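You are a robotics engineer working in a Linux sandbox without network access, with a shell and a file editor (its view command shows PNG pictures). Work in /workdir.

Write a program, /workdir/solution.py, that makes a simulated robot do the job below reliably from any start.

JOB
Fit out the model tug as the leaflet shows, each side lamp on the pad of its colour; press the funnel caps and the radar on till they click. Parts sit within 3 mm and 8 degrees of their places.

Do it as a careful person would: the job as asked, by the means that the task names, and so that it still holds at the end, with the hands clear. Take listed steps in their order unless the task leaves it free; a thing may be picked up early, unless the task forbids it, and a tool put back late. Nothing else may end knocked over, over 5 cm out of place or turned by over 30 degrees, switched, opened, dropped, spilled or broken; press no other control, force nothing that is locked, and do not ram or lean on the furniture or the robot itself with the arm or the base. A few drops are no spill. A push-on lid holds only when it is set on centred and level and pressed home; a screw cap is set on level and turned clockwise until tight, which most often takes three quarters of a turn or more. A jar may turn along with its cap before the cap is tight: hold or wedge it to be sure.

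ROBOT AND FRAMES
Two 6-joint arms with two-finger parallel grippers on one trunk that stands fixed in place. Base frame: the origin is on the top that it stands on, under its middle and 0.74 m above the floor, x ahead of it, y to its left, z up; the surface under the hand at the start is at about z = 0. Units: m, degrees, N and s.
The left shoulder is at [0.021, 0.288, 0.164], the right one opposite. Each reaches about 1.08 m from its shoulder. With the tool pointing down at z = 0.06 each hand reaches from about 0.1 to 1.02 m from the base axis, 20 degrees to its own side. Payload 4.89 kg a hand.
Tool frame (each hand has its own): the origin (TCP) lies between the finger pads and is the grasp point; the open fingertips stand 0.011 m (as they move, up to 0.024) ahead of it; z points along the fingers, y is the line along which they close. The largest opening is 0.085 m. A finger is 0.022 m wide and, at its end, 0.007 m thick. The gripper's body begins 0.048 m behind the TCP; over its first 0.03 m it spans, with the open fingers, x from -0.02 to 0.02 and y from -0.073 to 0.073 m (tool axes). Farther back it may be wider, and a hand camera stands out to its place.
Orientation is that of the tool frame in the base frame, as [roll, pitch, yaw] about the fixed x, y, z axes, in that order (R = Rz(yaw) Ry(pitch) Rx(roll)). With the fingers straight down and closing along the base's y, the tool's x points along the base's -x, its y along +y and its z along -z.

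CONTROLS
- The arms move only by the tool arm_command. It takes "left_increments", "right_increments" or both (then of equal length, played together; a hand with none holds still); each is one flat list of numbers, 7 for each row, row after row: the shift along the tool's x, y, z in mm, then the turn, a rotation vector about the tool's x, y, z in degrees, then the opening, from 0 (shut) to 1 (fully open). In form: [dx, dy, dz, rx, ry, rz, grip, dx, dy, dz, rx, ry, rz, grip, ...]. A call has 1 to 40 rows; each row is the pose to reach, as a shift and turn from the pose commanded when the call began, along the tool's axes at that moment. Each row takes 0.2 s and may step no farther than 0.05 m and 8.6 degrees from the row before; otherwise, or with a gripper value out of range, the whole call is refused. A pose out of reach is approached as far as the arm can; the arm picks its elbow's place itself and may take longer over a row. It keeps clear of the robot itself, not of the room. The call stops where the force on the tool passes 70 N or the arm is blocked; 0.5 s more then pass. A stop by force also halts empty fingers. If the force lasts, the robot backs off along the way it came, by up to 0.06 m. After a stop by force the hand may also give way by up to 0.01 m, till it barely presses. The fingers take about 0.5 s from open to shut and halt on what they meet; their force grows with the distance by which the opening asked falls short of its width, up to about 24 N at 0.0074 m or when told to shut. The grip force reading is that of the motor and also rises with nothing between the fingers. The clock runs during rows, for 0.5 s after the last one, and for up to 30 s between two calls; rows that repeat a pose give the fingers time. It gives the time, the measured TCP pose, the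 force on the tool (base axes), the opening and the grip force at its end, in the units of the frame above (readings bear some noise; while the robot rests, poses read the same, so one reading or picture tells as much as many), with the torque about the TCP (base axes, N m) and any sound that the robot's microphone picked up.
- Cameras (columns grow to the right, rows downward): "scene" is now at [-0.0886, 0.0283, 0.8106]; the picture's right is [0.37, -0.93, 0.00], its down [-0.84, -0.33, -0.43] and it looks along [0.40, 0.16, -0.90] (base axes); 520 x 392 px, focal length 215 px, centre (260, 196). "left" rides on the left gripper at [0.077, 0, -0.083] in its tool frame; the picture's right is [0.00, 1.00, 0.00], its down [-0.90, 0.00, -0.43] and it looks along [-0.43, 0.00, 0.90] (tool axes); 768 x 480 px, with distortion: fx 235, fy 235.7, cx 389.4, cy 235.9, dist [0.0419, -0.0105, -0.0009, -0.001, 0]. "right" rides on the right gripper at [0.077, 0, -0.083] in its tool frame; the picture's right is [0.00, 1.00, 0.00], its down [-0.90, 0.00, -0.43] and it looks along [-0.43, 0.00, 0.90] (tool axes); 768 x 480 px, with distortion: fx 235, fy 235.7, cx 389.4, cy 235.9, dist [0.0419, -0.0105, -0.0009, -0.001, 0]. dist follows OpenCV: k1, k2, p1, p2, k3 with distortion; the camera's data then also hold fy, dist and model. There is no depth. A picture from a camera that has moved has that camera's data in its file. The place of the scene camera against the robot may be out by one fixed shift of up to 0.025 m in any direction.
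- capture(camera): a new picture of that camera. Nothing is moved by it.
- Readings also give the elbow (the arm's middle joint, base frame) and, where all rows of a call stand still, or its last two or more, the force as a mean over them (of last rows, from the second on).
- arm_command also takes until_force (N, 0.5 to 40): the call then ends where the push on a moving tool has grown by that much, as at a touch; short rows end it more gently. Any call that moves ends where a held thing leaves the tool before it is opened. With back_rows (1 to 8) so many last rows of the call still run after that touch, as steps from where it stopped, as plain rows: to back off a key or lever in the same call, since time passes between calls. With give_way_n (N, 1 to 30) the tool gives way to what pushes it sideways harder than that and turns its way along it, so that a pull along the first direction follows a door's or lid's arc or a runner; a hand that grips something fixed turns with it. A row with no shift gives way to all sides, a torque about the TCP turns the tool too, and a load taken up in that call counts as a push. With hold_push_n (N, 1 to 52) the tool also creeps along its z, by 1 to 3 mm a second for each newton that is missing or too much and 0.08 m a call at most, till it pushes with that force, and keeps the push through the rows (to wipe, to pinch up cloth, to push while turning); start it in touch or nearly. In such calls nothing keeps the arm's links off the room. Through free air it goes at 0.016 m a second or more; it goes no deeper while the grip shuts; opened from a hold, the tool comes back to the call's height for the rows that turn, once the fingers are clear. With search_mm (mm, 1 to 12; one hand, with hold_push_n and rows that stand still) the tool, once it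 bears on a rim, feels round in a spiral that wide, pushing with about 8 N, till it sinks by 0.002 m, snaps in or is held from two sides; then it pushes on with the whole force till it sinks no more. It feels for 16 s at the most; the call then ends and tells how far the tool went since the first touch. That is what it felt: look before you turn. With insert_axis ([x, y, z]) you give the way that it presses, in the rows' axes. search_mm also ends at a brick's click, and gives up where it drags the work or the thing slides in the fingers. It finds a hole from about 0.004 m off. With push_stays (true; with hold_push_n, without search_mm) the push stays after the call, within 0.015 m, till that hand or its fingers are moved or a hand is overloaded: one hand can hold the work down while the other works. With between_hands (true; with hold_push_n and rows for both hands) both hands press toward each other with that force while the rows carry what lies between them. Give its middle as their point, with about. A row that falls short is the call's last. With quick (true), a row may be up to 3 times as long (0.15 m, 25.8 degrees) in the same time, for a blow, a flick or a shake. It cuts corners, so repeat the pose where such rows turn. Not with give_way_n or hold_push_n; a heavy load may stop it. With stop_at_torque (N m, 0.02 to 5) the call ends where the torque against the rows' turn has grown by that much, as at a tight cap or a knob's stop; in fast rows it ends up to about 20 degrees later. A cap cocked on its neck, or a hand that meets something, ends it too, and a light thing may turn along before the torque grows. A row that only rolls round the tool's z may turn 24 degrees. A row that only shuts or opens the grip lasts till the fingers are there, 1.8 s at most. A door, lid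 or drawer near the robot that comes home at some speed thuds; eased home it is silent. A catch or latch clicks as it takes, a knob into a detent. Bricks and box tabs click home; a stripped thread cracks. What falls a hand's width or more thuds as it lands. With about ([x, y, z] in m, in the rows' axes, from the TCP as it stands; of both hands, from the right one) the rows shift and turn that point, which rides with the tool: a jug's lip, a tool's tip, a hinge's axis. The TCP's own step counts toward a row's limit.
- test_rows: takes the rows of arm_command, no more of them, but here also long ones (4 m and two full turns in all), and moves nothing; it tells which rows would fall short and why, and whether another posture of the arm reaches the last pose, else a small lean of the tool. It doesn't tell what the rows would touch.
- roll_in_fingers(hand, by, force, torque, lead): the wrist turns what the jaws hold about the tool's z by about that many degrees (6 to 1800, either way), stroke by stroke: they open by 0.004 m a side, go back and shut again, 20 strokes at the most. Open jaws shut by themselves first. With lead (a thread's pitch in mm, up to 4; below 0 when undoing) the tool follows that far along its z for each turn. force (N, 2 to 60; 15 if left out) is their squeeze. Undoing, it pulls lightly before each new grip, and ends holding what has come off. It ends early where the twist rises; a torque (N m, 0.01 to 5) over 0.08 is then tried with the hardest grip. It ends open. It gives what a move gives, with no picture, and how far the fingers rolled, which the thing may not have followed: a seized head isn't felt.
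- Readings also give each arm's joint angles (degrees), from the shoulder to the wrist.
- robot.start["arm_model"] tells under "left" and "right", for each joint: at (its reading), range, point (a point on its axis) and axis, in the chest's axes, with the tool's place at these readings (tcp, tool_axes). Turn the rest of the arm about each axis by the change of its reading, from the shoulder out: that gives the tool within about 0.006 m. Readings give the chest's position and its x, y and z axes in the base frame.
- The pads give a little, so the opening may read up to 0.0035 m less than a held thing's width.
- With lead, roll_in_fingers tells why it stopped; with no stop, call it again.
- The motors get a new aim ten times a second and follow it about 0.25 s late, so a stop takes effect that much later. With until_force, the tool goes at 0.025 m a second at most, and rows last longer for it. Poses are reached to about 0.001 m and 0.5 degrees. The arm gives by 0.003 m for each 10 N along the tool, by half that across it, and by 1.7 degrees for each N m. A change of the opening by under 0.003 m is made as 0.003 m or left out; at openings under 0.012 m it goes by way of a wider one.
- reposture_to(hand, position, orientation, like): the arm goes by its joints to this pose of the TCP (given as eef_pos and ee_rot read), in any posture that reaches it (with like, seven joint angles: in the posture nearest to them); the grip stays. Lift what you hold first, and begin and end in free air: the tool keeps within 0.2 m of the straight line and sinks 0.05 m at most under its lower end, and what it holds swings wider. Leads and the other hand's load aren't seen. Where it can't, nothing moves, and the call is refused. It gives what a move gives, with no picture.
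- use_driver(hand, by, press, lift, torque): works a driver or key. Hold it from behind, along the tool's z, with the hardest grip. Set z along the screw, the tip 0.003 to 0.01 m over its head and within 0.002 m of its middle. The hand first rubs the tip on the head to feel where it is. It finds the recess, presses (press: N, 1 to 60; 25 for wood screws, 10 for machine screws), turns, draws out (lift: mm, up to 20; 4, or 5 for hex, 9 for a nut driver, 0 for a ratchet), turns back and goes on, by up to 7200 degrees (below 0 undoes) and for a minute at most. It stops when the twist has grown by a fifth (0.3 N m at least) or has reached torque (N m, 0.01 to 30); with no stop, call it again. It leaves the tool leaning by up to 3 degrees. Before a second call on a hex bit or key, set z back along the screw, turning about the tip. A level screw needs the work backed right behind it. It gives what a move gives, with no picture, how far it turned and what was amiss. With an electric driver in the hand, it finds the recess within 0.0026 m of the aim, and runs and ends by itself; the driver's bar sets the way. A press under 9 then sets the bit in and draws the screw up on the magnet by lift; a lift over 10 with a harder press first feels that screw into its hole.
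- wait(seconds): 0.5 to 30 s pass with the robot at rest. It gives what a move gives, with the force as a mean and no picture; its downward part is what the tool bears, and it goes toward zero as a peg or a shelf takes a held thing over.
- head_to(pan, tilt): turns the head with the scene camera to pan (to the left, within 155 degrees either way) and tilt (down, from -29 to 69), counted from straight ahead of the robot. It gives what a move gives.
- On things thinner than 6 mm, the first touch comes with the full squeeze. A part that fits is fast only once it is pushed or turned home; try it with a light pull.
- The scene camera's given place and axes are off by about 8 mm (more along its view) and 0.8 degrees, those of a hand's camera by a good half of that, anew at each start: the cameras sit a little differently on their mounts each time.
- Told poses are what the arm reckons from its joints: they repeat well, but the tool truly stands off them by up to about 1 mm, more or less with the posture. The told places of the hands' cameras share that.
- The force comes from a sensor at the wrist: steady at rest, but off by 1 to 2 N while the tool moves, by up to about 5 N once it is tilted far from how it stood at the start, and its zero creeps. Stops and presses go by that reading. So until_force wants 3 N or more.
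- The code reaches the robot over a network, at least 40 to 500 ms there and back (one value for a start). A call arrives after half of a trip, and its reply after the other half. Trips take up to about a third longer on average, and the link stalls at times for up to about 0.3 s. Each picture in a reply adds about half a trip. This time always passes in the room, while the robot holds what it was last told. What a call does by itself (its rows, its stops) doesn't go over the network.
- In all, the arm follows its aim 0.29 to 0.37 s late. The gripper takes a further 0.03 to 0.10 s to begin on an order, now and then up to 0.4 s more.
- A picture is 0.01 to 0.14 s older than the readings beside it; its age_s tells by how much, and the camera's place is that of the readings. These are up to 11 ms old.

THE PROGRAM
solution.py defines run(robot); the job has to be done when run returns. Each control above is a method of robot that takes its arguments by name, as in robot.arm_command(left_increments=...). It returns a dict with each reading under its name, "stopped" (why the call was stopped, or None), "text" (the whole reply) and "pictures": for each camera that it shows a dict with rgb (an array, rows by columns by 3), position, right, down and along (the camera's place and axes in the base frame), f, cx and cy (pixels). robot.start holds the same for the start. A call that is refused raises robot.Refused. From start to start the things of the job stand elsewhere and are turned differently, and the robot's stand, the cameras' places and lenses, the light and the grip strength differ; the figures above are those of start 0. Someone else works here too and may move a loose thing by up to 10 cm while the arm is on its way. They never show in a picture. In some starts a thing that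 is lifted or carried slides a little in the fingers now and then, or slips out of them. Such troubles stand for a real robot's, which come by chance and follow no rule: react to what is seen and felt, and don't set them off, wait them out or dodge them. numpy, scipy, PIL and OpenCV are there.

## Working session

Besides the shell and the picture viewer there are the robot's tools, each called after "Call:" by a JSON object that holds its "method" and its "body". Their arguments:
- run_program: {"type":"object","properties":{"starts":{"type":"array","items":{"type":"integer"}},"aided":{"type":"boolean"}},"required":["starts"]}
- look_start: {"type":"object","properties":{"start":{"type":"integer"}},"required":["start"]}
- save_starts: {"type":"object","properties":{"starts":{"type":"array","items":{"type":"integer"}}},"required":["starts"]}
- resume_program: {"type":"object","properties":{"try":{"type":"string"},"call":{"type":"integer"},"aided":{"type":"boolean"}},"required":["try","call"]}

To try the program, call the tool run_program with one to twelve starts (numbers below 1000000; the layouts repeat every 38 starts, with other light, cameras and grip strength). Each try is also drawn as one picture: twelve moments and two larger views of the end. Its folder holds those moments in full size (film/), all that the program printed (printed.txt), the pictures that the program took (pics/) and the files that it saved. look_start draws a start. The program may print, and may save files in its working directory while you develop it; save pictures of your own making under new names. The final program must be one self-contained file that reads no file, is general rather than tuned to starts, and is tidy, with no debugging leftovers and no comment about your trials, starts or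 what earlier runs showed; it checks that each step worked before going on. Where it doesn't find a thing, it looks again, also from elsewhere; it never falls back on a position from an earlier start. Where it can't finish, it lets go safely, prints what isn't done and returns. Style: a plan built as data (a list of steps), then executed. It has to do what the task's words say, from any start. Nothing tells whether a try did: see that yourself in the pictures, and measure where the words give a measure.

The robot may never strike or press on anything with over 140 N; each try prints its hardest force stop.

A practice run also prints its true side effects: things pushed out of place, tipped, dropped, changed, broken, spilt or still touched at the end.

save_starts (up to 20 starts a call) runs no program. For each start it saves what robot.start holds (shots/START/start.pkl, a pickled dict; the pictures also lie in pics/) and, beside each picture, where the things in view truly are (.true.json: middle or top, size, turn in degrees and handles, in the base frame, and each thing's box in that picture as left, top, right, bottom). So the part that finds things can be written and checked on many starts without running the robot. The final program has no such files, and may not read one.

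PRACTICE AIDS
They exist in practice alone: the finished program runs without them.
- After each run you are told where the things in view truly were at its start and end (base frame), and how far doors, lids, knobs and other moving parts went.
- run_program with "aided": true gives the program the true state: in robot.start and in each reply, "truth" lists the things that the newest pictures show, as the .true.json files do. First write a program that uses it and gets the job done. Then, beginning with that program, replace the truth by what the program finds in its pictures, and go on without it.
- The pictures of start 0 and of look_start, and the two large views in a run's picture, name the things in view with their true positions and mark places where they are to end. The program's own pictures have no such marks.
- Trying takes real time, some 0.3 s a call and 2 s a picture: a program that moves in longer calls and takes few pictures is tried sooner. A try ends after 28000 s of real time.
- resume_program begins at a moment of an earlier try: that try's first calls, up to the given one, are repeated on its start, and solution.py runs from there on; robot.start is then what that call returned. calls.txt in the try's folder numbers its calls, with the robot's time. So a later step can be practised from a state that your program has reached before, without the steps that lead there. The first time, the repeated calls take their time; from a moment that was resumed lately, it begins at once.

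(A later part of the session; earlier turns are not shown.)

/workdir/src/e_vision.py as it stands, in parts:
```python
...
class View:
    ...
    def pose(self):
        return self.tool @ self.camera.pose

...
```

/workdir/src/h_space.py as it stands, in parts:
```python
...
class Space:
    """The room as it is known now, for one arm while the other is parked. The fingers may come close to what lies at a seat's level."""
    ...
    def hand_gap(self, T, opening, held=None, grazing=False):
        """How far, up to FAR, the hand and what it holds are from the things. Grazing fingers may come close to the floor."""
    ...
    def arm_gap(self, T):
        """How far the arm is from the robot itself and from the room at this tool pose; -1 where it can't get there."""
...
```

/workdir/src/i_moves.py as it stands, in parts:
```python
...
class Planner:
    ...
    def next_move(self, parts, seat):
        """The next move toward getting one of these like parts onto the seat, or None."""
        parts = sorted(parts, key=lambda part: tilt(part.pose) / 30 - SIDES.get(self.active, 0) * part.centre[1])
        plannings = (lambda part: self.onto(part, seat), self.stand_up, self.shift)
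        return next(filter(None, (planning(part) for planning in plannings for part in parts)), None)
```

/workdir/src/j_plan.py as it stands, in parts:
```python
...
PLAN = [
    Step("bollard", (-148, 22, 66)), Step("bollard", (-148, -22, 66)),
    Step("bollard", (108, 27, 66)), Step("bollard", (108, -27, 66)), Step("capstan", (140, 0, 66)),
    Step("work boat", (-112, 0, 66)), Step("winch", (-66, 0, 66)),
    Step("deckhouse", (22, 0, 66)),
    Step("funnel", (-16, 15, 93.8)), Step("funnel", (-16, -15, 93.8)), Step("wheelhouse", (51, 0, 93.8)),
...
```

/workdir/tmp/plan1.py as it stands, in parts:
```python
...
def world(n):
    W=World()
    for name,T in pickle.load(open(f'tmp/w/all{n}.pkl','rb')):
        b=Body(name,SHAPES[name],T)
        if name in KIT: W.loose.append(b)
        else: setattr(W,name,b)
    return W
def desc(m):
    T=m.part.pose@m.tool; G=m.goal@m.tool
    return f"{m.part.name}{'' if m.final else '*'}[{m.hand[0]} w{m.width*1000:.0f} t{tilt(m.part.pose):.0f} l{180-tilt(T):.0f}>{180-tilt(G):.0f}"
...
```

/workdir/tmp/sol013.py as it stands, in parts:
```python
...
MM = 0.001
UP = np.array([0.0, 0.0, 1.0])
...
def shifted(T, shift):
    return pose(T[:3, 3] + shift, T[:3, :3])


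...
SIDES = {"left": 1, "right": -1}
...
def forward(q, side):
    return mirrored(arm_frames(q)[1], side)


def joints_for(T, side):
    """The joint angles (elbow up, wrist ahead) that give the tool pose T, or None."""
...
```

```bash
cd /workdir; cat src/c_paints.py src/c_shapes.py src/d_hand.py src/d_parts.py
```

```text
# ---------------------------------------------------------------- colours

# How each paint looks from shade to full light: red, green, blue and the spread of its hue in per cent.
PAINTS = {
    "mat": [(24, 46, 42, 4), (50, 84, 72, 3.5), (80, 123, 99, 3.5), (105, 158, 127, 3.5)],
    "table": [(26, 22, 16, 5), (53, 44, 32, 6), (100, 76, 53, 4), (140, 102, 68, 3.5), (175, 138, 103, 3.5)],
    "deck": [(70, 60, 40, 6), (106, 85, 58, 5), (171, 130, 80, 4), (205, 168, 114, 4)],
    "peg": [(70, 50, 25, 12), (130, 98, 56, 6), (185, 155, 105, 5)],
    "rope": [(88, 79, 59, 5), (166, 142, 100, 4)],
    "black": [(10, 14, 12, 7), (37, 39, 40, 5), (42, 37, 34, 4), (75, 73, 72, 4)],
    "slate": [(31, 37, 39, 6), (60, 66, 70, 5), (110, 113, 116, 4)],
    "white": [(65, 76, 70, 5), (115, 117, 107, 5), (206, 199, 185, 4)],
    "cream": [(62, 64, 48, 5), (101, 101, 76, 5), (220, 206, 172, 4)],
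    "red": [(49, 19, 11, 16), (138, 40, 32, 10), (185, 77, 68, 10)],
    "orange": [(58, 30, 13, 9), (105, 44, 15, 8), (202, 98, 46, 12), (220, 140, 90, 7)],
    "yellow": [(55, 48, 14, 11), (100, 74, 18, 13), (208, 168, 71, 11)],
    "brass": [(55, 50, 15, 13), (108, 83, 22, 10), (200, 165, 65, 13)],
    "green": [(7, 34, 16, 12), (14, 70, 30, 16)],
    "blue": [(18, 32, 62, 10), (45, 70, 116, 9), (80, 105, 160, 8)],
}
PAINT_INDEX = {name: i for i, name in enumerate(PAINTS)}
LEVELS, DARKEST, BRIGHTEST = 64, np.log(20), np.log(275)
UNSEEN = LEVELS ** 3


def colour_codes(rgb):
    level = ((np.log(np.clip(rgb, 0, 255) + 20) - DARKEST) / (BRIGHTEST - DARKEST) * (LEVELS - 1) + 0.5).astype(np.int32)
    return (level[..., 0] * LEVELS + level[..., 1]) * LEVELS + level[..., 2]


@lru_cache(maxsize=None)
def likeness_table():
    """For each paint and colour code, from 0 to 1: how much likelier that paint is than the surroundings."""
    r, g, b = np.meshgrid(*[np.linspace(DARKEST, BRIGHTEST, LEVELS, dtype=np.float32)] * 3, indexing="ij")
    density = np.zeros((len(PAINTS), LEVELS ** 3), np.float32)
    for row, swatches in zip(density, PAINTS.values()):
        for *rgb, spread in swatches:
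            dr, dg, db = (channel.ravel() - np.log(value + 20) for channel, value in zip((r, g, b), rgb))
            hue = ((dr - dg) ** 2 + (db - dg) ** 2) / (spread / 100) ** 2
            row += (1 + hue / 12) ** -7 * np.exp(-((dr + dg + db) / 3) ** 2 / 0.15) / (spread / 100) ** 2 / len(swatches)
    ground = density[PAINT_INDEX["mat"]] + density[PAINT_INDEX["table"]]
    likeness = density / (density + 0.5 * ground + 0.02 * density.sum(axis=0) + 0.3)
    return np.c_[likeness, np.full(len(PAINTS), 0.5, np.float32)]


@lru_cache(maxsize=None)
def shape_likeness(shape):
    return likeness_table()[shape.probes[2]].max(axis=0)


# ---------------------------------------------------------------- shapes, made of convex pieces (given in mm)

class Solid:
    """A convex piece of one paint. A plain piece hides and hinders, but its edges are not looked for."""

    def __init__(self, paint, corners, plain=False):
        self.paint, self.corners, self.plain = PAINT_INDEX[paint], np.array(corners, float) * MM, plain
        self.hull = ConvexHull(self.corners)
        self.planes = np.unique(self.hull.equations.round(7), axis=0)
        self.centre = (self.corners.min(0) + self.corners.max(0)) / 2
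        self.radius = np.linalg.norm(self.corners - self.centre, axis=1).max()

    def depth(self, points):
        """How far the points lie inside."""
        return -(points @ self.planes[:, :3].T + self.planes[:, 3]).max(axis=1)

    def hides(self, points, eye):
        """Whether the sight lines from the points to the eye pass through this piece."""
        start = points @ self.planes[:, :3].T + self.planes[:, 3] + 0.05 * MM
        change = self.planes[:, :3] @ eye + self.planes[:, 3] - start
        crossing = -start / np.where(change == 0, 1e-12, change)
        return np.where(change < 0, crossing, 0).max(axis=1, initial=0) < np.where(change >= 0, crossing, 1).min(axis=1, initial=1)

    def edge_samples(self, spacing):
        """Rows of point, direction, the normals of the two faces, length and paint."""
        rows = []
        for i, (face, neighbours) in enumerate(zip(self.hull.simplices, self.hull.neighbors)):
            for k, j in enumerate(neighbours):
                a, b = self.hull.equations[[i, j], :3]
                if j > i and a @ b < 0.9999:
                    p, q = self.corners[np.delete(face, k)]
                    length = np.linalg.norm(q - p)
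                    n = max(1, round(length / spacing))
                    rows += [[*p + (q - p) * (s + 0.5) / n, *(q - p) / length, *a, *b, length / n, self.paint] for s in range(n)]
        return np.array(rows)

    def skin_samples(self, spacing):
        """Rows of point, normal and paint, spread evenly over the surface."""
        a, b, c = self.corners[self.hull.simplices].transpose(1, 0, 2)
        areas = np.cumsum(np.linalg.norm(np.cross(b - a, c - a), axis=1) / 2)
        k = np.arange(max(1, round(areas[-1] / spacing ** 2))) + 0.5
        face = np.searchsorted(areas, k * areas[-1] / len(k))
        r, s = np.sqrt(k * 0.7548777 % 1)[:, None], (k * 0.5698403 % 1)[:, None]
        points = (1 - r) * a[face] + r * ((1 - s) * b[face] + s * c[face])
        return np.c_[points, self.hull.equations[face, :3], np.full(len(k), self.paint)]


class Shape:
    def __init__(self, solids, spacing=1.5):
        self.solids, self.spacing = solids, spacing * MM
        self.corners = np.vstack([solid.corners for solid in solids])
        self.centre = (self.corners.min(0) + self.corners.max(0)) / 2
        self.radius = np.linalg.norm(self.corners - self.centre, axis=1).max()

    def exposed(self, rows, lift=0):
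        return rows[np.max([solid.depth(rows[:, :3] + lift) for solid in self.solids], axis=0) < 0.02 * MM]

    @cached_property
    def edges(self):
        return self.exposed(np.vstack([solid.edge_samples(self.spacing) for solid in self.solids if not solid.plain]))

    @cached_property
    def skin(self):
        rows = np.vstack([solid.skin_samples(self.spacing) for solid in self.solids])
        return self.exposed(rows, 0.1 * MM * rows[:, 3:6])

    @cached_property
    def cloud(self):
        """Points all over the surface, some millimetres apart."""
        points = np.r_[self.edges[:, :3], self.skin[:, :3]]
        return np.float32(points[np.unique(points // (2.2 * self.spacing), axis=0, return_index=True)[1]])

    @cached_property
    def rests(self):
        """The directions that point up in the poses in which the shape can lie, upright first."""
        hull, middle = ConvexHull(self.corners), self.skin[:, :3].mean(axis=0)
        normals, heights = hull.equations[:, :3], -hull.equations[:, :3] @ middle - hull.equations[:, 3]
        stable = [n for n, h in zip(normals, heights)
                  if all(np.all(normals @ (h * n + 1.2 * MM * side) <= heights + 1e-6) for side in unit(np.cross(n, np.r_[np.eye(3), -np.eye(3)])))
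                  or abs(n[2]) < 0.3 and np.all(normals @ (h * n) <= heights + 1e-6)]
        return np.vstack([UP, np.unique(-np.array(stable).round(3), axis=0)])

    @cached_property
    def probes(self):
        """Some points of the skin, edge samples of a shell just outside it, and the main paints."""
        drawn = [solid for solid in self.solids if not solid.plain]
        main = [solid for solid in drawn if solid.paint != PAINT_INDEX["peg"]]
        skin = self.skin[np.max([solid.depth(self.skin[:, :3]) for solid in drawn], axis=0) > -0.01 * MM]
        shell = Solid("mat", np.vstack([solid.corners for solid in main]) / MM).edge_samples(self.radius / 4)
        shell[:, :3] += unit(shell[:, 6:9] + shell[:, 9:12]) * (1.5 * MM + 0.03 * self.radius)
        order = np.random.default_rng(0).permutation
        shares = np.bincount(skin[:, 6].astype(int)) / len(skin)
        return np.float32(order(skin)[:240]), np.float32(order(shell)[:240]), sorted({s.paint for s in main if shares[s.paint] > 0.1})

    def hides(self, points, eye):
        hidden, sight = np.zeros(len(points), bool), unit(eye - points)
        for solid in self.solids:
            offset = solid.centre - points
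            ahead = np.maximum(np.einsum("ij,ij->i", offset, sight), 0)
            near = np.flatnonzero(~hidden & (np.einsum("ij,ij->i", offset, offset) - ahead ** 2 < solid.radius ** 2))
            if len(near):
                hidden[near] = solid.hides(points[near], eye)
        return hidden


def prism(outline, low, high):
    return [(x, y, z) for x, y in outline for z in (low, high)]


def box(xs, ys, zs):
    return list(itertools.product(xs, ys, zs))


def both_sides(half):
    return half + [(x, -y) for x, y in half]


def lathe(profile, at=(0, 0, 0), axis="z", facets=24):
    """A round piece from its (radius, height) pairs."""
    angles = np.arange(facets) * 2 * np.pi / facets
    points = np.array([(r * np.cos(a), r * np.sin(a), h) for r, h in profile for a in angles])
    return np.roll(points, "zxy".index(axis), axis=1) + at


def cylinder(diameter, low, high, **where):
    return lathe([(diameter / 2, low), (diameter / 2, high)], **where)


# ---------------------------------------------------------------- the hand, in its tool frame

PAD_WIDTH, PAD_LENGTH, WIDEST = 0.022, 0.0375, 0.085


def fingertip_z(opening):
    """How far the fingertips stand ahead of the TCP."""
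    return np.sqrt(0.0575 ** 2 - (opening / 2 - 0.0057) ** 2) - 0.033


def link(half_width, *joints):
    """A bar of the finger linkage round its (y, z, radius) joints."""
    return [(x, y + r * np.cos(a), z + r * np.sin(a))
            for x in (-half_width, half_width) for y, z, r in joints for a in np.arange(0.5, 8) * np.pi / 4]


@lru_cache(maxsize=None)
def hand_shape(opening):
    y, tip = opening / 2 / MM, fingertip_z(opening) / MM
    inner, outer = (y + 7.5, tip - 44.5), (y + 25.5, tip - 51)
    crank = np.arctan2(inner[1] + 77.5, inner[0] - 13.2) - 0.99
    knuckle = (30.6 + 31.7 * np.cos(crank), -83.5 + 31.7 * np.sin(crank))
    pad = [(s * x, tip - z) for s in (-1, 1) for x, z in ((11, 37.5), (11, 4), (9.8, 1.2), (7, 0))]
    finger = [("black", [(x, y + t, z) for x, z in pad for t in (0, 7.5)]),
              ("black", box((-7.5, 7.5), (y + 7, y + 13), (tip - 5, tip - 40)) + link(7.5, (*inner, 6), (*outer, 6.5))),
              ("black", link(19.5, (*inner, 6.5), (13.2, -77.5, 6.5))),
              ("black", link(13.5, (*outer, 6), (*knuckle, 6.5))),
              ("black", link(13.5, (*knuckle, 6.5), (30.6, -83.5, 8)))]
    solids = [Solid(paint, np.array(corners) * (1, side, 1)) for side in (-1, 1) for paint, corners in finger]
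    body = [*box((-15, 15), (-20, 20), (-48, -50)), *box((-22, 22), (-30, 30), (-70, -90)), *cylinder(76, -150, -100, facets=12)]
    return Shape(solids + [Solid("black", body)], 3)


# ---------------------------------------------------------------- the kit: origins at the foot, x toward the bow, z up

PEG_HEIGHT, MAT_HEIGHT, DECK_HEIGHT = 0.009, 0.008, 0.066


def pegs(z, height, places=((0, 0),)):
    return [Solid("peg", lathe([(3, 0), (3, height - 1.6), (1.8, height)], at=(x, y, z), facets=16)) for x, y in places]


def hull_shape():
    deck = np.array(both_sides([(-167.5, 21.5), (-160.7, 34.5), (-143.3, 44.7), (-115, 48), (-50, 51.5), (40, 51.5),
                                (82.5, 47.5), (115, 40.2), (143.8, 26.2), (160.6, 12.5), (167.5, 3)]))
    places = both_sides([(-148, 22), (-112, 16), (-66, 10), (108, 27)]) + [(-18, 0), (62, 0), (140, 0)]
    return Shape([Solid("deck", prism(deck, 65.7, 66)), *pegs(66, 9, places),
                  Solid("slate", prism(deck * (1.024, 1.058), 58, 65.7) + prism(deck * (0.85, 0.6), 12, 13), plain=True),
                  Solid("black", box((-135, 135), (-45, 45), (0, 12)), plain=True)], 2.5)


def wheelhouse_shape():
    panes = [((-18.6, 23), (-6.4, 23)), ((-2.6, 23), (9.6, 23)), ((15.8, 21.2), (23.2, 13.8)), ((25, 9.8), (25, -9.8))]
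    panes += [((a, -b), (c, -d)) for (a, b), (c, d) in panes[:3]]
    return Shape([Solid("cream", prism(both_sides([(-24, 23), (14, 23), (25, 12)]), 0, 29.8)), *pegs(29.8, 8, [(-12, 0), (12, 0)]),
                  *(Solid("black", prism([*pane, *np.array(pane) * 1.008], 15, 25.5)) for pane in panes)])


def boat_shape():
    hull = np.array(both_sides([(12, 15.5), (8.3, 26.3), (0, 33), (-8.3, 26.3), (-12, 15.5)]))
    return Shape([Solid("orange", prism(hull, 0, 15.7)), Solid("white", prism(hull - 1.7 * unit(hull * (1, 0.2)), 15.7, 17.8))])


def lamp_shape(colour):
    return Shape([Solid(colour, cylinder(12.8, 0, 16)), Solid("brass", lathe([(6.4, 16), (6.4, 17), (3, 20)]))], 1.2)


def pads_shape(opening):
    """The finger pads as their own camera sees them."""
    y, tip = opening / 2 / MM, fingertip_z(opening) / MM + 0.1
    face = [(side * x, tip - z) for side in (-1, 1) for x, z in ((10.8, 37.2), (10.8, 4.1), (9.6, 1.2), (6.7, 0))]
    layers = [Solid(paint, [(x, side * (y + t), z) for x, z in face for t in span])
              for side in (-1, 1) for paint, span in (("black", (0, 1.6)), ("slate", (1.6, 6.8)))]
    return Shape(layers + [Solid("black", box((-11, 9), (side * (y + 0.5), side * (y + 8)), (tip - 42, tip - 20)), plain=True)
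                           for side in (-1, 1)], 0.7)


SHAPES = {
    "mat": Shape([Solid("mat", box((-140, 140), (-390, 390), (0, 8)))], 6),
    "leaflet": Shape([Solid("white", [(x, y, z) for x, z in ((0, 4), (152, 268), (152.3, 267.8)) for y in (-210, 210)]),
                      Solid("slate", [(x, y, z) for x, z in ((-1, 0), (154, 266), (193, 0)) for y in (-208, 208)], plain=True)], 6),
    "hull": hull_shape(),
    "deckhouse": Shape([Solid("white", prism(both_sides([(-59, 23), (-53, 29), (53, 29), (59, 23)]), 0, 27.8)),
                        *pegs(27.8, 9, [(-38, 15), (-38, -15), (16, 0), (42, 0)])], 2),
    "roof": Shape([Solid("orange", prism(both_sides([(-30, 29), (14, 29), (32, 13)]), 0, 11.8)),
                   Solid("red", cylinder(14.6, 11.8, 12, at=(0, 21, 0))), Solid("green", cylinder(14.6, 11.8, 12, at=(0, -21, 0))),
                   *pegs(11.8, 9, [(-19, 0), (21, 0), (0, 21), (0, -21)])]),
    "wheelhouse": wheelhouse_shape(),
    "work boat": boat_shape(),
    "winch": Shape([Solid("slate", prism(both_sides([(-14, 19), (-12, 21), (12, 21), (14, 19)]), 0, 12.2)),
                    *(Solid("slate", box((-9.5, 9.5), (side * 15.2, side * 18.6), (12.2, 31.3))) for side in (-1, 1)),
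                    Solid("rope", cylinder(15, -15.2, 15.2, at=(0, 0, 22.6), axis="y"))]),
    "funnel": Shape([Solid("yellow", cylinder(22, 0, 39.7)), Solid("red", cylinder(22.2, 25.8, 32.5)), *pegs(39.7, 8)]),
    "capstan": Shape([Solid("red", cylinder(17.6, 0, 17)), Solid("red", lathe([(7.8, 17), (11.1, 22.7), (6, 24.3), (0, 25)]))]),
    "mast": Shape([Solid("white", cylinder(17.3, 0, 15.3)), Solid("white", lathe([(5.8, 15.3), (4.7, 52)])),
                   Solid("white", cylinder(18.2, 52, 55)), *pegs(55, 7.5)]),
    "radar": Shape([Solid("slate", cylinder(16, 0, 13)), Solid("blue", box((-3.8, 3.8), (-18.8, 18.8), (13, 20)))], 1.2),
    "funnel cap": Shape([Solid("black", cylinder(22.8, 0, 11.8)), Solid("black", cylinder(10, 11.8, 15.9))], 1.2),
    "searchlight": Shape([Solid("brass", cylinder(13.8, 0, 13.3)),
                          Solid("brass", lathe([(4.9, -6.4), (6.9, -3.2), (6.9, 6.4)], at=(0, 0, 19.6), axis="x")),
                          Solid("white", cylinder(12.2, 6.4, 6.9, at=(0, 0, 19.6), axis="x"))], 1.2),
    "bollard": Shape([Solid("black", cylinder(12.6, 0, 16)), Solid("black", lathe([(6.3, 16), (8, 18.5), (5.1, 19.5), (0, 20)]))], 1.2),
    "red lamp": lamp_shape("red"),
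    "green lamp": lamp_shape("green"),
}
```

```bash
cd /workdir; cat src/e_vision.py; cat tmp/lib.py tmp/rec.py tmp/calls.py
```

```text
# ---------------------------------------------------------------- pictures

@dataclass(eq=False)
class Body:
    """A shape at a pose: in the base frame, or in the tool frame while it rides with a hand.

    Its mark tells how well it matched the pictures in which it was found. One that isn't sure needs a close look."""
    name: str
    shape: Shape
    pose: np.ndarray
    rides: bool = False
    mark: float = 0
    sure: bool = False
    views: list = field(default_factory=list)

    @property
    def centre(self):
        return apply(self.pose, self.shape.centre)


class Camera:
    """A hand's camera, with its pose in the tool frame; its pictures are straightened to those of a pinhole."""

    def __init__(self, picture, tool):
        self.middle, self.size = np.array([picture["cx"], picture["cy"]], np.float32), np.array(picture["rgb"].shape[1::-1])
        self.focus = np.float32(1.045 * picture["f"])
        told, wanted = (np.array([[fx, 0, picture["cx"]], [0, fy, picture["cy"]], [0, 0, 1]])
                        for fx, fy in ((picture["f"], picture["fy"]), (self.focus, self.focus)))
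        self.maps = cv2.initUndistortRectifyMap(told, np.array(picture["dist"]), None, wanted, tuple(self.size), cv2.CV_32FC1)
        self.pose = rigid(inverse(tool) @ pose(picture["position"], np.c_[picture["right"], picture["down"], picture["along"]]))

    def straighten(self, rgb):
        """The picture without distortion, a little smoothed, in sixteenths of a colour level."""
        straight = cv2.remap(rgb.astype(np.float32), *self.maps, cv2.INTER_CUBIC, borderMode=cv2.BORDER_REPLICATE)
        return np.int16(16 * cv2.GaussianBlur(straight, (0, 0), 0.6))

    def project(self, points):
        return points[..., :2] * (self.focus / np.maximum(points[..., 2:], 0.001)) + self.middle

    def frames(self, pixels, margin=4):
        return np.all((pixels > margin) & (pixels < self.size - 1 - margin), axis=-1)


class View:
    """A picture of a hand's camera, with the pose of that hand and the bodies that rode with it."""

    def __init__(self, image, camera, tool, riders):
        self.image, self.camera, self.tool, self.riders = image, camera, tool, riders

    @property
    def pose(self):
        return self.tool @ self.camera.pose

    def seen(self, body):
        """The body's pose in the camera's frame."""
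        return inverse(self.camera.pose if body.rides else self.pose) @ body.pose

    def hidden(self, points, bodies):
        """Which of these points of the camera's frame lie behind one of the bodies."""
        hidden, sight = np.zeros(len(points), bool), unit(points)
        for body in [*self.riders, *bodies]:
            T = self.seen(body)
            centre = apply(T, body.shape.centre)
            near = np.flatnonzero(~hidden & (centre @ centre - (sight @ centre) ** 2 < body.shape.radius ** 2))
            if len(near):
                back = inverse(T)
                hidden[near] = body.shape.hides(apply(back, points[near]), back[:3, 3])
        return hidden

    def window(self, centre, radius, bodies):
        """The colour codes round a place, blanked where something stands before it."""
        point = apply(inverse(self.pose), centre)
        half = 1.2 * radius * self.camera.focus * np.linalg.norm(point) / max(point[2], 0.03) ** 2
        low, high = (np.clip(self.camera.project(point) + side * half, 2, self.camera.size - 2).astype(int) for side in (-1, 1))
        codes = np.full(self.image.shape[:2], UNSEEN, np.int32)
        if np.all(high > low):
            u, v = np.meshgrid(*(np.linspace(a, b, 48) for a, b in zip(low, high)))
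            rays = unit(np.c_[(np.c_[u.ravel(), v.ravel()] - self.camera.middle) / self.camera.focus, np.ones(u.size)])
            hidden = self.hidden(rays * max(np.linalg.norm(point) - 0.5 * radius, 0.15 * (radius > 0.1)), bodies).reshape(u.shape)
            hidden = cv2.resize(cv2.dilate(hidden.astype(np.uint8), None), tuple(high - low), interpolation=cv2.INTER_NEAREST)
            area = np.s_[low[1]:high[1], low[0]:high[0]]
            codes[area] = np.where(hidden, UNSEEN, colour_codes(self.image[area] / np.float32(16)))
        return codes

    def outline(self, body, bodies):
        """The body's edge samples in sight: points, pixels, outward directions, lengths in pixels, paints, and which are creases."""
        T, edges = self.seen(body), body.shape.edges
        sight = inverse(T)[:3, 3] - edges[:, :3]
        a, b = edges[:, 6:9], edges[:, 9:12]
        sees_a, sees_b = np.einsum("ij,ij->i", sight, a) > 0, np.einsum("ij,ij->i", sight, b) > 0
        crease = sees_a & sees_b & (np.einsum("ij,ij->i", a, b) < 0.8)
        rows = np.flatnonzero((sees_a != sees_b) | crease)
        points = apply(T, edges[rows, :3])
        framed = self.camera.frames(self.camera.project(points)) & (points[:, 2] > 0.02)
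        rows = rows[framed][~self.hidden(points[framed], [body, *(other for other in bodies if other is not body)])]
        edges = edges[rows]
        pixels, ahead, outside = (self.camera.project(apply(T, edges[:, :3] + 0.1 * MM * step))
                                  for step in (0, edges[:, 3:6], edges[:, 6:9] + edges[:, 9:12]))
        along = (ahead - pixels) / (0.1 * MM)
        across = unit(along[:, ::-1] * [1, -1])
        across *= np.where(np.einsum("ij,ij->i", across, outside - pixels) < 0, -1, 1)[:, None]
        return edges[:, :3], pixels, across, np.linalg.norm(along, axis=1) * edges[:, 12], edges[:, 13].astype(int), crease[rows]

    def find_edges(self, body, bodies, reach):
        """For the body's edge samples, the likeliest step in colour within reach pixels: points, pixels, directions, weights, most weight."""
        points, pixels, across, lengths, paints, crease = self.outline(body, bodies)
        if len(points) == 0:
            return points, pixels, across, lengths, 0
        steps = np.arange(-np.ceil(2 * reach) - 4, np.ceil(2 * reach) + 5) / 2
        where = (pixels[:, None] + steps[:, None] * across[:, None]).astype(np.float32)
        colours = np.maximum(cv2.remap(self.image, where, None, cv2.INTER_CUBIC, borderMode=cv2.BORDER_REPLICATE), 0) / np.float32(16)
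        contrast = np.linalg.norm(colours[:, 2:] - colours[:, :-2], axis=2)
        before, peak, after = contrast[:, 2:-4], contrast[:, 3:-3], contrast[:, 4:-2]
        likeness = likeness_table()[paints[:, None], colour_codes(colours)]
        inside, outside = likeness[:, 1:-7], likeness[:, 7:-1]
        fitting = np.where(crease[:, None], 0.6 * np.minimum(inside, outside) + 0.1, (inside + 0.05) / (inside + 0.7 * outside + 0.25))
        strength = fitting * peak ** 2 / (peak ** 2 + 20 + 0.3 * colours[:, 4:-4].mean(axis=2)) * (peak >= before) * (peak >= after)
        merit = strength * peak ** 0.3 * np.exp(-1.5 * (steps[4:-4] / reach) ** 2)
        best = np.arange(len(points)), merit.argmax(axis=1)
        summit = (before - after)[best] / np.minimum((before - 2 * peak + after)[best], -1e-6)
        offset = steps[4:-4][best[1]] + 0.25 * np.clip(summit, -1, 1)
        return points, pixels + offset[:, None] * across, across, strength[best] * np.minimum(lengths, 3), np.minimum(lengths, 3).sum()


# ---------------------------------------------------------------- fitting shapes to edges

class Unknown:
    """A rigid move of some bodies, or of a camera on its mount, about a frame; slack is its spread in mm and degrees."""

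    def __init__(self, movers, frame, slack):
        self.movers = movers
        self.frame = self.start = rigid(frame)
        self.slack = np.r_[np.array(slack[:3]) * MM, np.radians(slack[3:])]

    @property
    def moved(self):
        change = inverse(self.start) @ self.frame
        return np.r_[change[:3, 3], rotvec(change[:3, :3])]

    def move_to(self, frame):
        change, self.frame = frame @ inverse(self.frame), frame
        for mover in self.movers:
            mover.pose = rigid(change @ mover.pose)

    def influence(self, view, body, points, gradients):
        """How the six parts of the move change residuals with these gradients at these points of the camera's frame."""
        if view.camera in self.movers:
            frame, sign = inverse(view.camera.pose) @ self.frame, -1
        elif body in self.movers:
            frame, sign = inverse(view.camera.pose if body.rides else view.pose) @ self.frame, 1
        else:
            return np.zeros((len(points), 6))
        gradients = sign * gradients @ frame[:3, :3]
        return np.c_[gradients, np.cross(apply(inverse(frame), points), gradients)]


def fit(unknowns, sightings, bodies, reaches=(4, 2.5, 1.5), weigh=None):
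    """Makes the unknown moves that lay the edges of each (view, body) on its picture's. Returns the share of edges found."""
    slack = np.concatenate([unknown.slack for unknown in unknowns])
    for reach in reaches:
        matches = [(view, body, *view.find_edges(body, bodies, reach)) for view, body in sightings]
        for tolerance in reach * np.array([0.6, 0.4, 0.3]):
            H = np.diag(1 / slack ** 2)
            g = np.concatenate([unknown.moved for unknown in unknowns]) / slack ** 2
            found = 0
            for view, body, local, pixels, across, weights, _ in matches:
                points = apply(view.seen(body), local)
                errors = np.einsum("ij,ij->i", view.camera.project(points) - pixels, across)
                gradients = across * view.camera.focus / points[:, 2:]
                gradients = np.c_[gradients, -np.einsum("ij,ij->i", gradients, points[:, :2]) / points[:, 2]]
                J = np.hstack([unknown.influence(view, body, points, gradients) for unknown in unknowns])
                weights = weights / (1 + (errors / tolerance) ** 2) ** 2
                found += weights.sum()
                if weigh:
                    weights = weights * weigh(body, local)
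                H, g = H + J.T @ (J * weights[:, None]), g + J.T @ (errors * weights)
            for unknown, step in zip(unknowns, np.linalg.solve(H, -g).reshape(-1, 6)):
                unknown.move_to(unknown.frame @ pose(step[:3], from_rotvec(step[3:])))
    return found / (sum(match[-1] for match in matches) + 10)


def fit_from(offsets, unknown, sightings, bodies, reaches):
    """Fits from each of these offsets of the unknown's frame and keeps the best. Returns its share of edges found."""
    first, options = unknown.frame, []
    for offset in offsets:
        unknown.start = first @ offset
        unknown.move_to(unknown.start)
        options.append((fit([unknown], sightings, bodies, reaches), unknown.frame))
    share, unknown.start = max(options, key=lambda option: option[0])
    unknown.move_to(unknown.start)
    return share


def grid(xs=(0,), ys=(0,), zs=(0,)):
    return [pose(np.array(shift) * MM) for shift in itertools.product(xs, ys, zs)]


def aim_at_pads(views, opening):
    """Moves a camera on its mount till it sees its own pads where they are. Returns that sighting."""
    camera, pads = views[0].camera, Body("pads", pads_shape(opening), np.eye(4), rides=True)
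    mean = View(np.int16(sum(view.image / np.float32(len(views)) for view in views)), camera, np.eye(4), [])
    grey = ndimage.gaussian_filter(mean.image.mean(axis=2), 1)
    patches = ndimage.label(grey < 0.6 * np.median(grey[-40:, 100:200]) + 0.4 * np.median(grey[:len(grey) // 2]))[0]
    rows, columns = np.nonzero(np.isin(patches, patches[-1][patches[-1] > 0]))
    aside = (columns - camera.middle[0]) / camera.focus
    tips = np.array([(columns[half & (rows == rows[half].min() + 1)].mean(), rows[half].min())
                     for half in (np.abs(aside - 0.5 * side) < 0.5 for side in (-1, 1))])
    between_tips = np.r_[tips.mean(axis=0) - camera.middle, camera.focus] * (opening + 0.002) / np.ptp(tips[:, 0])
    camera.pose = shifted(camera.pose, (0.009, 0, fingertip_z(opening)) - apply(camera.pose, between_tips))
    unknown = Unknown([camera], pose(camera.pose[:3, 3]), (3, 3, 3, 0.1, 0.1, 0.1))
    fit_from(grid((-2, 0, 2), (0,), (-4, -2, 0, 2, 4)), unknown, [(mean, pads)], [], (6, 3, 2))
    return mean, pads
import glob,pickle,time,sys,os
SRC=['a_base','b_kin','c_paints','c_shapes','d_hand','d_parts','e_vision']+sorted(os.path.basename(f)[:-3] for f in glob.glob('/workdir/src/[f-z]_*.py'))
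for _f in SRC: exec(compile(open(f'/workdir/src/{_f}.py').read(),f'/workdir/src/{_f}.py','exec'))
np.set_printoptions(precision=2,suppress=True,linewidth=200)
STARTS=[39,42,44,45,48,51,53,55,60,61,64,66,68,69,70,75]
MOUNT0=pose([.0767,0,-.0829],Rotation.from_matrix([[0,-0.9026,-0.4305],[1,0,0],[0,-0.4305,0.9026]]).as_matrix())
def mount_err(c):
    d=inverse(MOUNT0)@c.pose; return np.r_[d[:3,3]*1000,np.degrees(rotvec(d[:3,:3]))]
def draw(view,bodies,others=(),scale=3,box=None,reach=None,gamma=.75):
    O=[(b,view.outline(b,list(bodies)+list(others))) for b in bodies]
    if box is None:
        uv=np.vstack([view.camera.project(apply(view.seen(b),b.shape.corners)) for b in bodies]); c=(uv.min(0)+uv.max(0))/2; r=(uv.max(0)-uv.min(0)).max()/2+5
        box=(c[0]-r,c[1]-r,c[0]+r,c[1]+r)
    if scale>30: scale=scale/(box[2]-box[0])
    size=(round((box[2]-box[0])*scale),round((box[3]-box[1])*scale))
    im=cv2.warpAffine((255*(view.rgb/255.)**gamma).astype('u1'),np.array([[scale,0,-box[0]*scale],[0,scale,-box[1]*scale]],float),size,flags=cv2.INTER_CUBIC)
    for b,o in O:
        for p in (o[1]-box[:2])*scale: cv2.circle(im,tuple(int(v) for v in (p*16).round()),10,(255,0,255),-1,cv2.LINE_AA,4)
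        if reach:
            m=view.find_edges(b,list(bodies)+list(others),reach)
            for p,w in zip((m[1]-box[:2])*scale,m[3]):
                if w>.2: cv2.circle(im,tuple(int(v) for v in (p*16).round()),8,(0,255,255),-1,cv2.LINE_AA,4)
    return im
def sheet(ims,cols,fn):
    h=max(i.shape[0] for i in ims); w=max(i.shape[1] for i in ims)
    S=np.zeros((h*-(-len(ims)//cols),w*cols,3),'u1')
    for k,i in enumerate(ims): S[k//cols*h:k//cols*h+i.shape[0],k%cols*w:k%cols*w+i.shape[1]]=i
    cv2.imwrite(fn,S[...,::-1])
View.rgb=property(lambda v:np.clip(v.image/16,0,255).astype('u1'))
def load(n,cal=None):
    A=pickle.load(open(f'/workdir/data/s{n}.pkl','rb')); V={}; M={}
    for h in ('left','right'):
        cam=Camera([p for p in A if p['hand']==h][0],np.eye(4)); cam.pose=cal[n,h] if cal else MOUNT0.copy()
        V[h]=[]
        for p in A:
            if p['hand']==h:
                v=View(cam.straighten(p['rgb']),cam,pose(p['tcp'],p['R']),[Body('hand',hand_shape(round(p['width'],3)),np.eye(4),True)]); v.tag=p['tag']; v.told=np.array(p['position']); v.width=p['width']; v.side=h; V[h].append(v)
    return V,M,pickle.load(open(f'/workdir/data/t{n}.pkl','rb'))
def ortho(v,T,xs,ys,z,res=.25):
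    X,Y=np.meshgrid(np.arange(*xs,res),np.arange(ys[1],ys[0],-res)); P=np.stack([X,Y,X*0+z],-1)*MM
    uv=v.camera.project(apply(inverse(v.pose)@T,P)).astype('f4')
    return cv2.remap(v.rgb,uv,None,cv2.INTER_CUBIC)
NAMES={'tug hull':'hull','wheelhouse roof':'roof','towing winch':'winch','red side lamp':'red lamp','green side lamp':'green lamp','tug project board':'mat'}
def short(n): return NAMES.get(n,'leaflet' if 'leaflet' in n else n)
def all_truth(n):
    import json
    TT=pickle.load(open(f'/workdir/data/t{n}.pkl','rb')) if os.path.exists(f'/workdir/data/t{n}.pkl') else []
    for c in('left','right','scene'):
        for t in json.load(open(f'/workdir/shots/{n%38}/pics/000_{c}.true.json'))['things']:
            if not any(u['name']==t['name'] and np.linalg.norm(np.subtract(u['centre'],t['centre']))<.004 for u in TT): TT.append(t)
    return [dict(t,name=short(t['name'])) for t in TT]
def wire(v,bodies,gamma=.7):
    im=(255*(np.clip(v.rgb,0,255)/255.)**gamma).astype('u1')
    for b in bodies:
        for so in b.shape.solids:
            P=apply(v.seen(b),so.corners)
            if P[:,2].min()>.01: cv2.polylines(im,[cv2.convexHull((v.camera.project(P)*8).astype('i4'))],True,(255,0,255),1,cv2.LINE_AA,3)
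    return im
exec(open('/workdir/tmp/lib.py').read())
from PIL import Image
class Run:
    def __init__(s,name):
        s.dir=glob.glob(f'/workdir/runs/{name}*')[0]; s.calls,s.kept,s.states=pickle.load(open(s.dir+'/record.pkl','rb'))
        s.cams={}
        for h in SIDES:
            p=dict(s.calls[0][2]['pictures'][h]); p['rgb']=np.zeros((480,768,3)); s.cams[h]=Camera(p,np.eye(4))
    def rgb(s,n):
        files=sorted((f for f in glob.glob(s.dir+'/pics/*.png') if '/000_' not in f),key=lambda f:int(os.path.basename(f).split('_')[0]))
        return np.array(Image.open(files[sum(c[0]=='capture' for c in s.calls[:n])]).convert('RGB'))
    def reading(s,n,h):
        while h+'_eef_pos' not in s.calls[n][2]: n-=1
        return s.calls[n][2]
    def state(s,n): return s.states[max([k for k in s.states if s.states[k]['n']<=n] or [min(s.states)])]
    def view(s,n):
        import copy
        h=s.calls[n][1]['camera']; cam=copy.copy(s.cams[h]); cam.pose=s.state(n)['cams'][h]; r=s.reading(n,h)
        T=pose(r[h+'_eef_pos'],Rotation.from_euler('xyz',r[h+'_ee_rot'],degrees=True).as_matrix())
        v=View(cam.straighten(s.rgb(n)),cam,T,[Body('hand',hand_shape(round(r[h+'_grip_width'],3)),np.eye(4),True)]); v.n=n; v.side=h; v.width=r[h+'_grip_width']
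        for k in s.kept:
            if k[0]==n and k[1]=='held': v.riders+=[Body(a,SHAPES[a],T,r) for a,T,r in k[4]]
        return v
    def bodies(s,n,tag=None): return [Body(a,SHAPES[a],T,r) for k in s.kept if k[0]==n and tag in(None,k[1]) for a,T,r in k[4]]
    def world(s,n):
        st=s.state(n); W=World()
        for k in('mat','leaflet','hull'): setattr(W,k,Body(k,SHAPES[k],st[k]))
        W.loose=[Body(a,SHAPES[a],T,sure=u) for a,T,u in st['loose']]; W.fitted=[Body(a,SHAPES[a],T) for a,T in st['fitted']]
        return W
    def show(s,ns,box=(234,130,534,370),scale=2.5,cols=2,reach=None,tag=None):
        ims=[]
        for n in ns:
            v=s.view(n); v.riders=v.riders[:1]; im=draw(v,s.bodies(n,tag),box=box,scale=scale,reach=reach); cv2.putText(im,str(n),(5,20),0,.7,(255,255,0),2); ims.append(im)
        sheet(ims,cols,'/workdir/tmp/o.png')
import pickle,sys,glob,numpy as np
np.set_printoptions(precision=2,suppress=True,linewidth=200)
calls=pickle.load(open(glob.glob(f'/workdir/runs/{sys.argv[1]}*')[0]+'/record.pkl','rb'))[0]
for n in range(int(sys.argv[2]),min(len(calls),int(sys.argv[3]))):
    c=calls[n]; r=c[2]
    if c[0]=='capture': print(n,'capture',c[1]); continue
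    if isinstance(r,str): print(n,'REFUSED',r); continue
    h=([k for k in c[1] if 'incr' in k] or ['left'])[0].split('_')[0]; rows=c[1].get(h+'_increments',[])
    print(n,h[0],{k:v for k,v in c[1].items() if 'incr' not in k},len(rows)//7,np.array(rows[-7:]),r[h+'_eef_pos'],r[h+'_contact_force'],r[h+'_grip_width'],[l[:110] for l in r['text'].split('\n') if not l.startswith(('left_','right_','chest','head','clock','left joints','right joints'))], r[h+'_joint angles'] if len(sys.argv)>4 else '')
```

```bash
cd /workdir; export OMP_NUM_THREADS=1; cat > tmp/dbg1.py <<'E'
exec(open('tmp/plan1.py').read().split("if __name__")[0])
for q in ([68.9,68.1,17.5,84.1,85.4,68.2],[68.6,70,19,102.6,70,-19.9]):
    W=world(61); print(Space(W,-1).arm_gap(forward(np.array(q),-1)))
for n,name in ((61,'winch'),(68,'winch'),(69,'work boat'),(53,'winch')):
    W=world(n); st=[s for s in PLAN if s.part==name][0]
    m=Planner(W,'right',[]).next_move([b for b in W.loose if b.name==st.part],W.hull.pose@pose(np.array(st.seat)*MM))
    print(n,desc(m),m.part.centre)
    S=Space(W,SIDES[m.hand]); A=shifted(m.part.pose@m.tool,m.way)
    for h in (A[2,3],.08,.1,.13,.16,.2,.25,.32):
        T=shifted(A,UP*(h-A[2,3])); print('  ',round(h,3),round(S.arm_gap(T),4),round(S.hand_gap(T,m.opening),4),joints_for(T,S.side))
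E
python3 tmp/dbg1.py
```

```text
-0.0054454349411032915
-0.0027330606587575162
61 winch[l w42 t30 l5>26 [0.36 0.46 0.02]
   0.09 0.0081 0.015 [-36.39 -18.8  144.45 121.91  86.54  48.03]
   0.08 0.0081 0.015 [-36.39 -17.35 145.49 124.41  86.54  48.03]
   0.1 0.0081 0.015 [-36.39 -20.06 143.44 119.65  86.54  48.03]
   0.13 0.0081 0.015 [-36.39 -23.33 140.12 113.06  86.54  48.03]
   0.16 0.0081 0.015 [-36.39 -25.79 136.58 107.05  86.54  48.03]
   0.2 0.0081 0.015 [-36.39 -28.   131.53  99.79  86.54  48.03]
   0.25 0.0081 0.015 [-36.39 -29.41 124.78  91.63  86.54  48.03]
   0.32 0.0081 0.015 [-36.39 -29.45 114.55  81.37  86.54  48.03]
68 winch[l w42 t0 l0>1 [0.42 0.43 0.02]
   0.087 0.0525 0.015 [-23.42  -8.72 139.38 131.    90.18 -19.78]
   0.08 0.0525 0.015 [-23.42  -7.72 140.   132.63  90.18 -19.78]
   0.1 0.0525 0.015 [-23.42 -10.37 138.24 128.21  90.18 -19.78]
   0.13 0.0525 0.015 [-23.42 -13.74 135.34 121.95  90.18 -19.78]
   0.16 0.0525 0.015 [-23.42 -16.43 132.17 116.08  90.18 -19.78]
   0.2 0.0525 0.015 [-23.42 -19.07 127.55 108.82  90.18 -19.78]
   0.25 0.0525 0.015 [-23.42 -21.09 121.25 100.5   90.18 -19.78]
   0.32 0.0525 0.015 [-23.42 -21.98 111.5   89.86  90.18 -19.78]
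69 work boat*[l w24 t22 l29>20 [0.23 0.46 0.01]
   0.084 -0.0009 0.015 [-57.7  -21.69 145.12  95.24  95.92 117.5 ]
   0.08 -0.0009 0.015 [-57.7  -21.22 145.5   96.08  95.92 117.5 ]
   0.1 -0.0009 0.015 [-57.7  -23.67 143.31  91.44  95.92 117.5 ]
   0.13 -0.0009 0.015 [-57.7  -26.57 139.82  85.05  95.92 117.5 ]
   0.16 -0.0009 0.015 [-57.7  -28.67 136.11  79.25  95.92 117.5 ]
   0.2 -0.0009 0.015 [-57.7  -30.46 130.89  72.23  95.92 117.5 ]
   0.25 -0.0009 0.015 [-57.7  -31.42 123.95  64.33  95.92 117.5 ]
   0.32 -0.0009 0.015 [-57.7  -30.95 113.49  54.34  95.92 117.5 ]
53 winch[l w28 t1 l13>6 [0.41 0.47 0.02]
   0.09 0.0056 0.015 [-22.02  -6.11 137.24 129.44 102.42 -81.75]
   0.08 0.0056 0.015 [-22.02  -4.82 138.02 131.51 102.42 -81.75]
   0.1 0.0056 0.015 [-22.02  -7.43 136.35 127.23 102.42 -81.75]
   0.13 0.0056 0.015 [-22.02 -10.78 133.57 121.11 102.42 -81.75]
   0.16 0.0056 0.015 [-22.02 -13.49 130.51 115.33 102.42 -81.75]
   0.2 0.0056 0.015 [-22.02 -16.22 126.04 108.13 102.42 -81.75]
   0.25 0.0056 0.015 [-22.02 -18.39 119.89  99.81 102.42 -81.75]
   0.32 0.0056 0.015 [-22.02 -19.51 110.3   89.11 102.42 -81.75]
```

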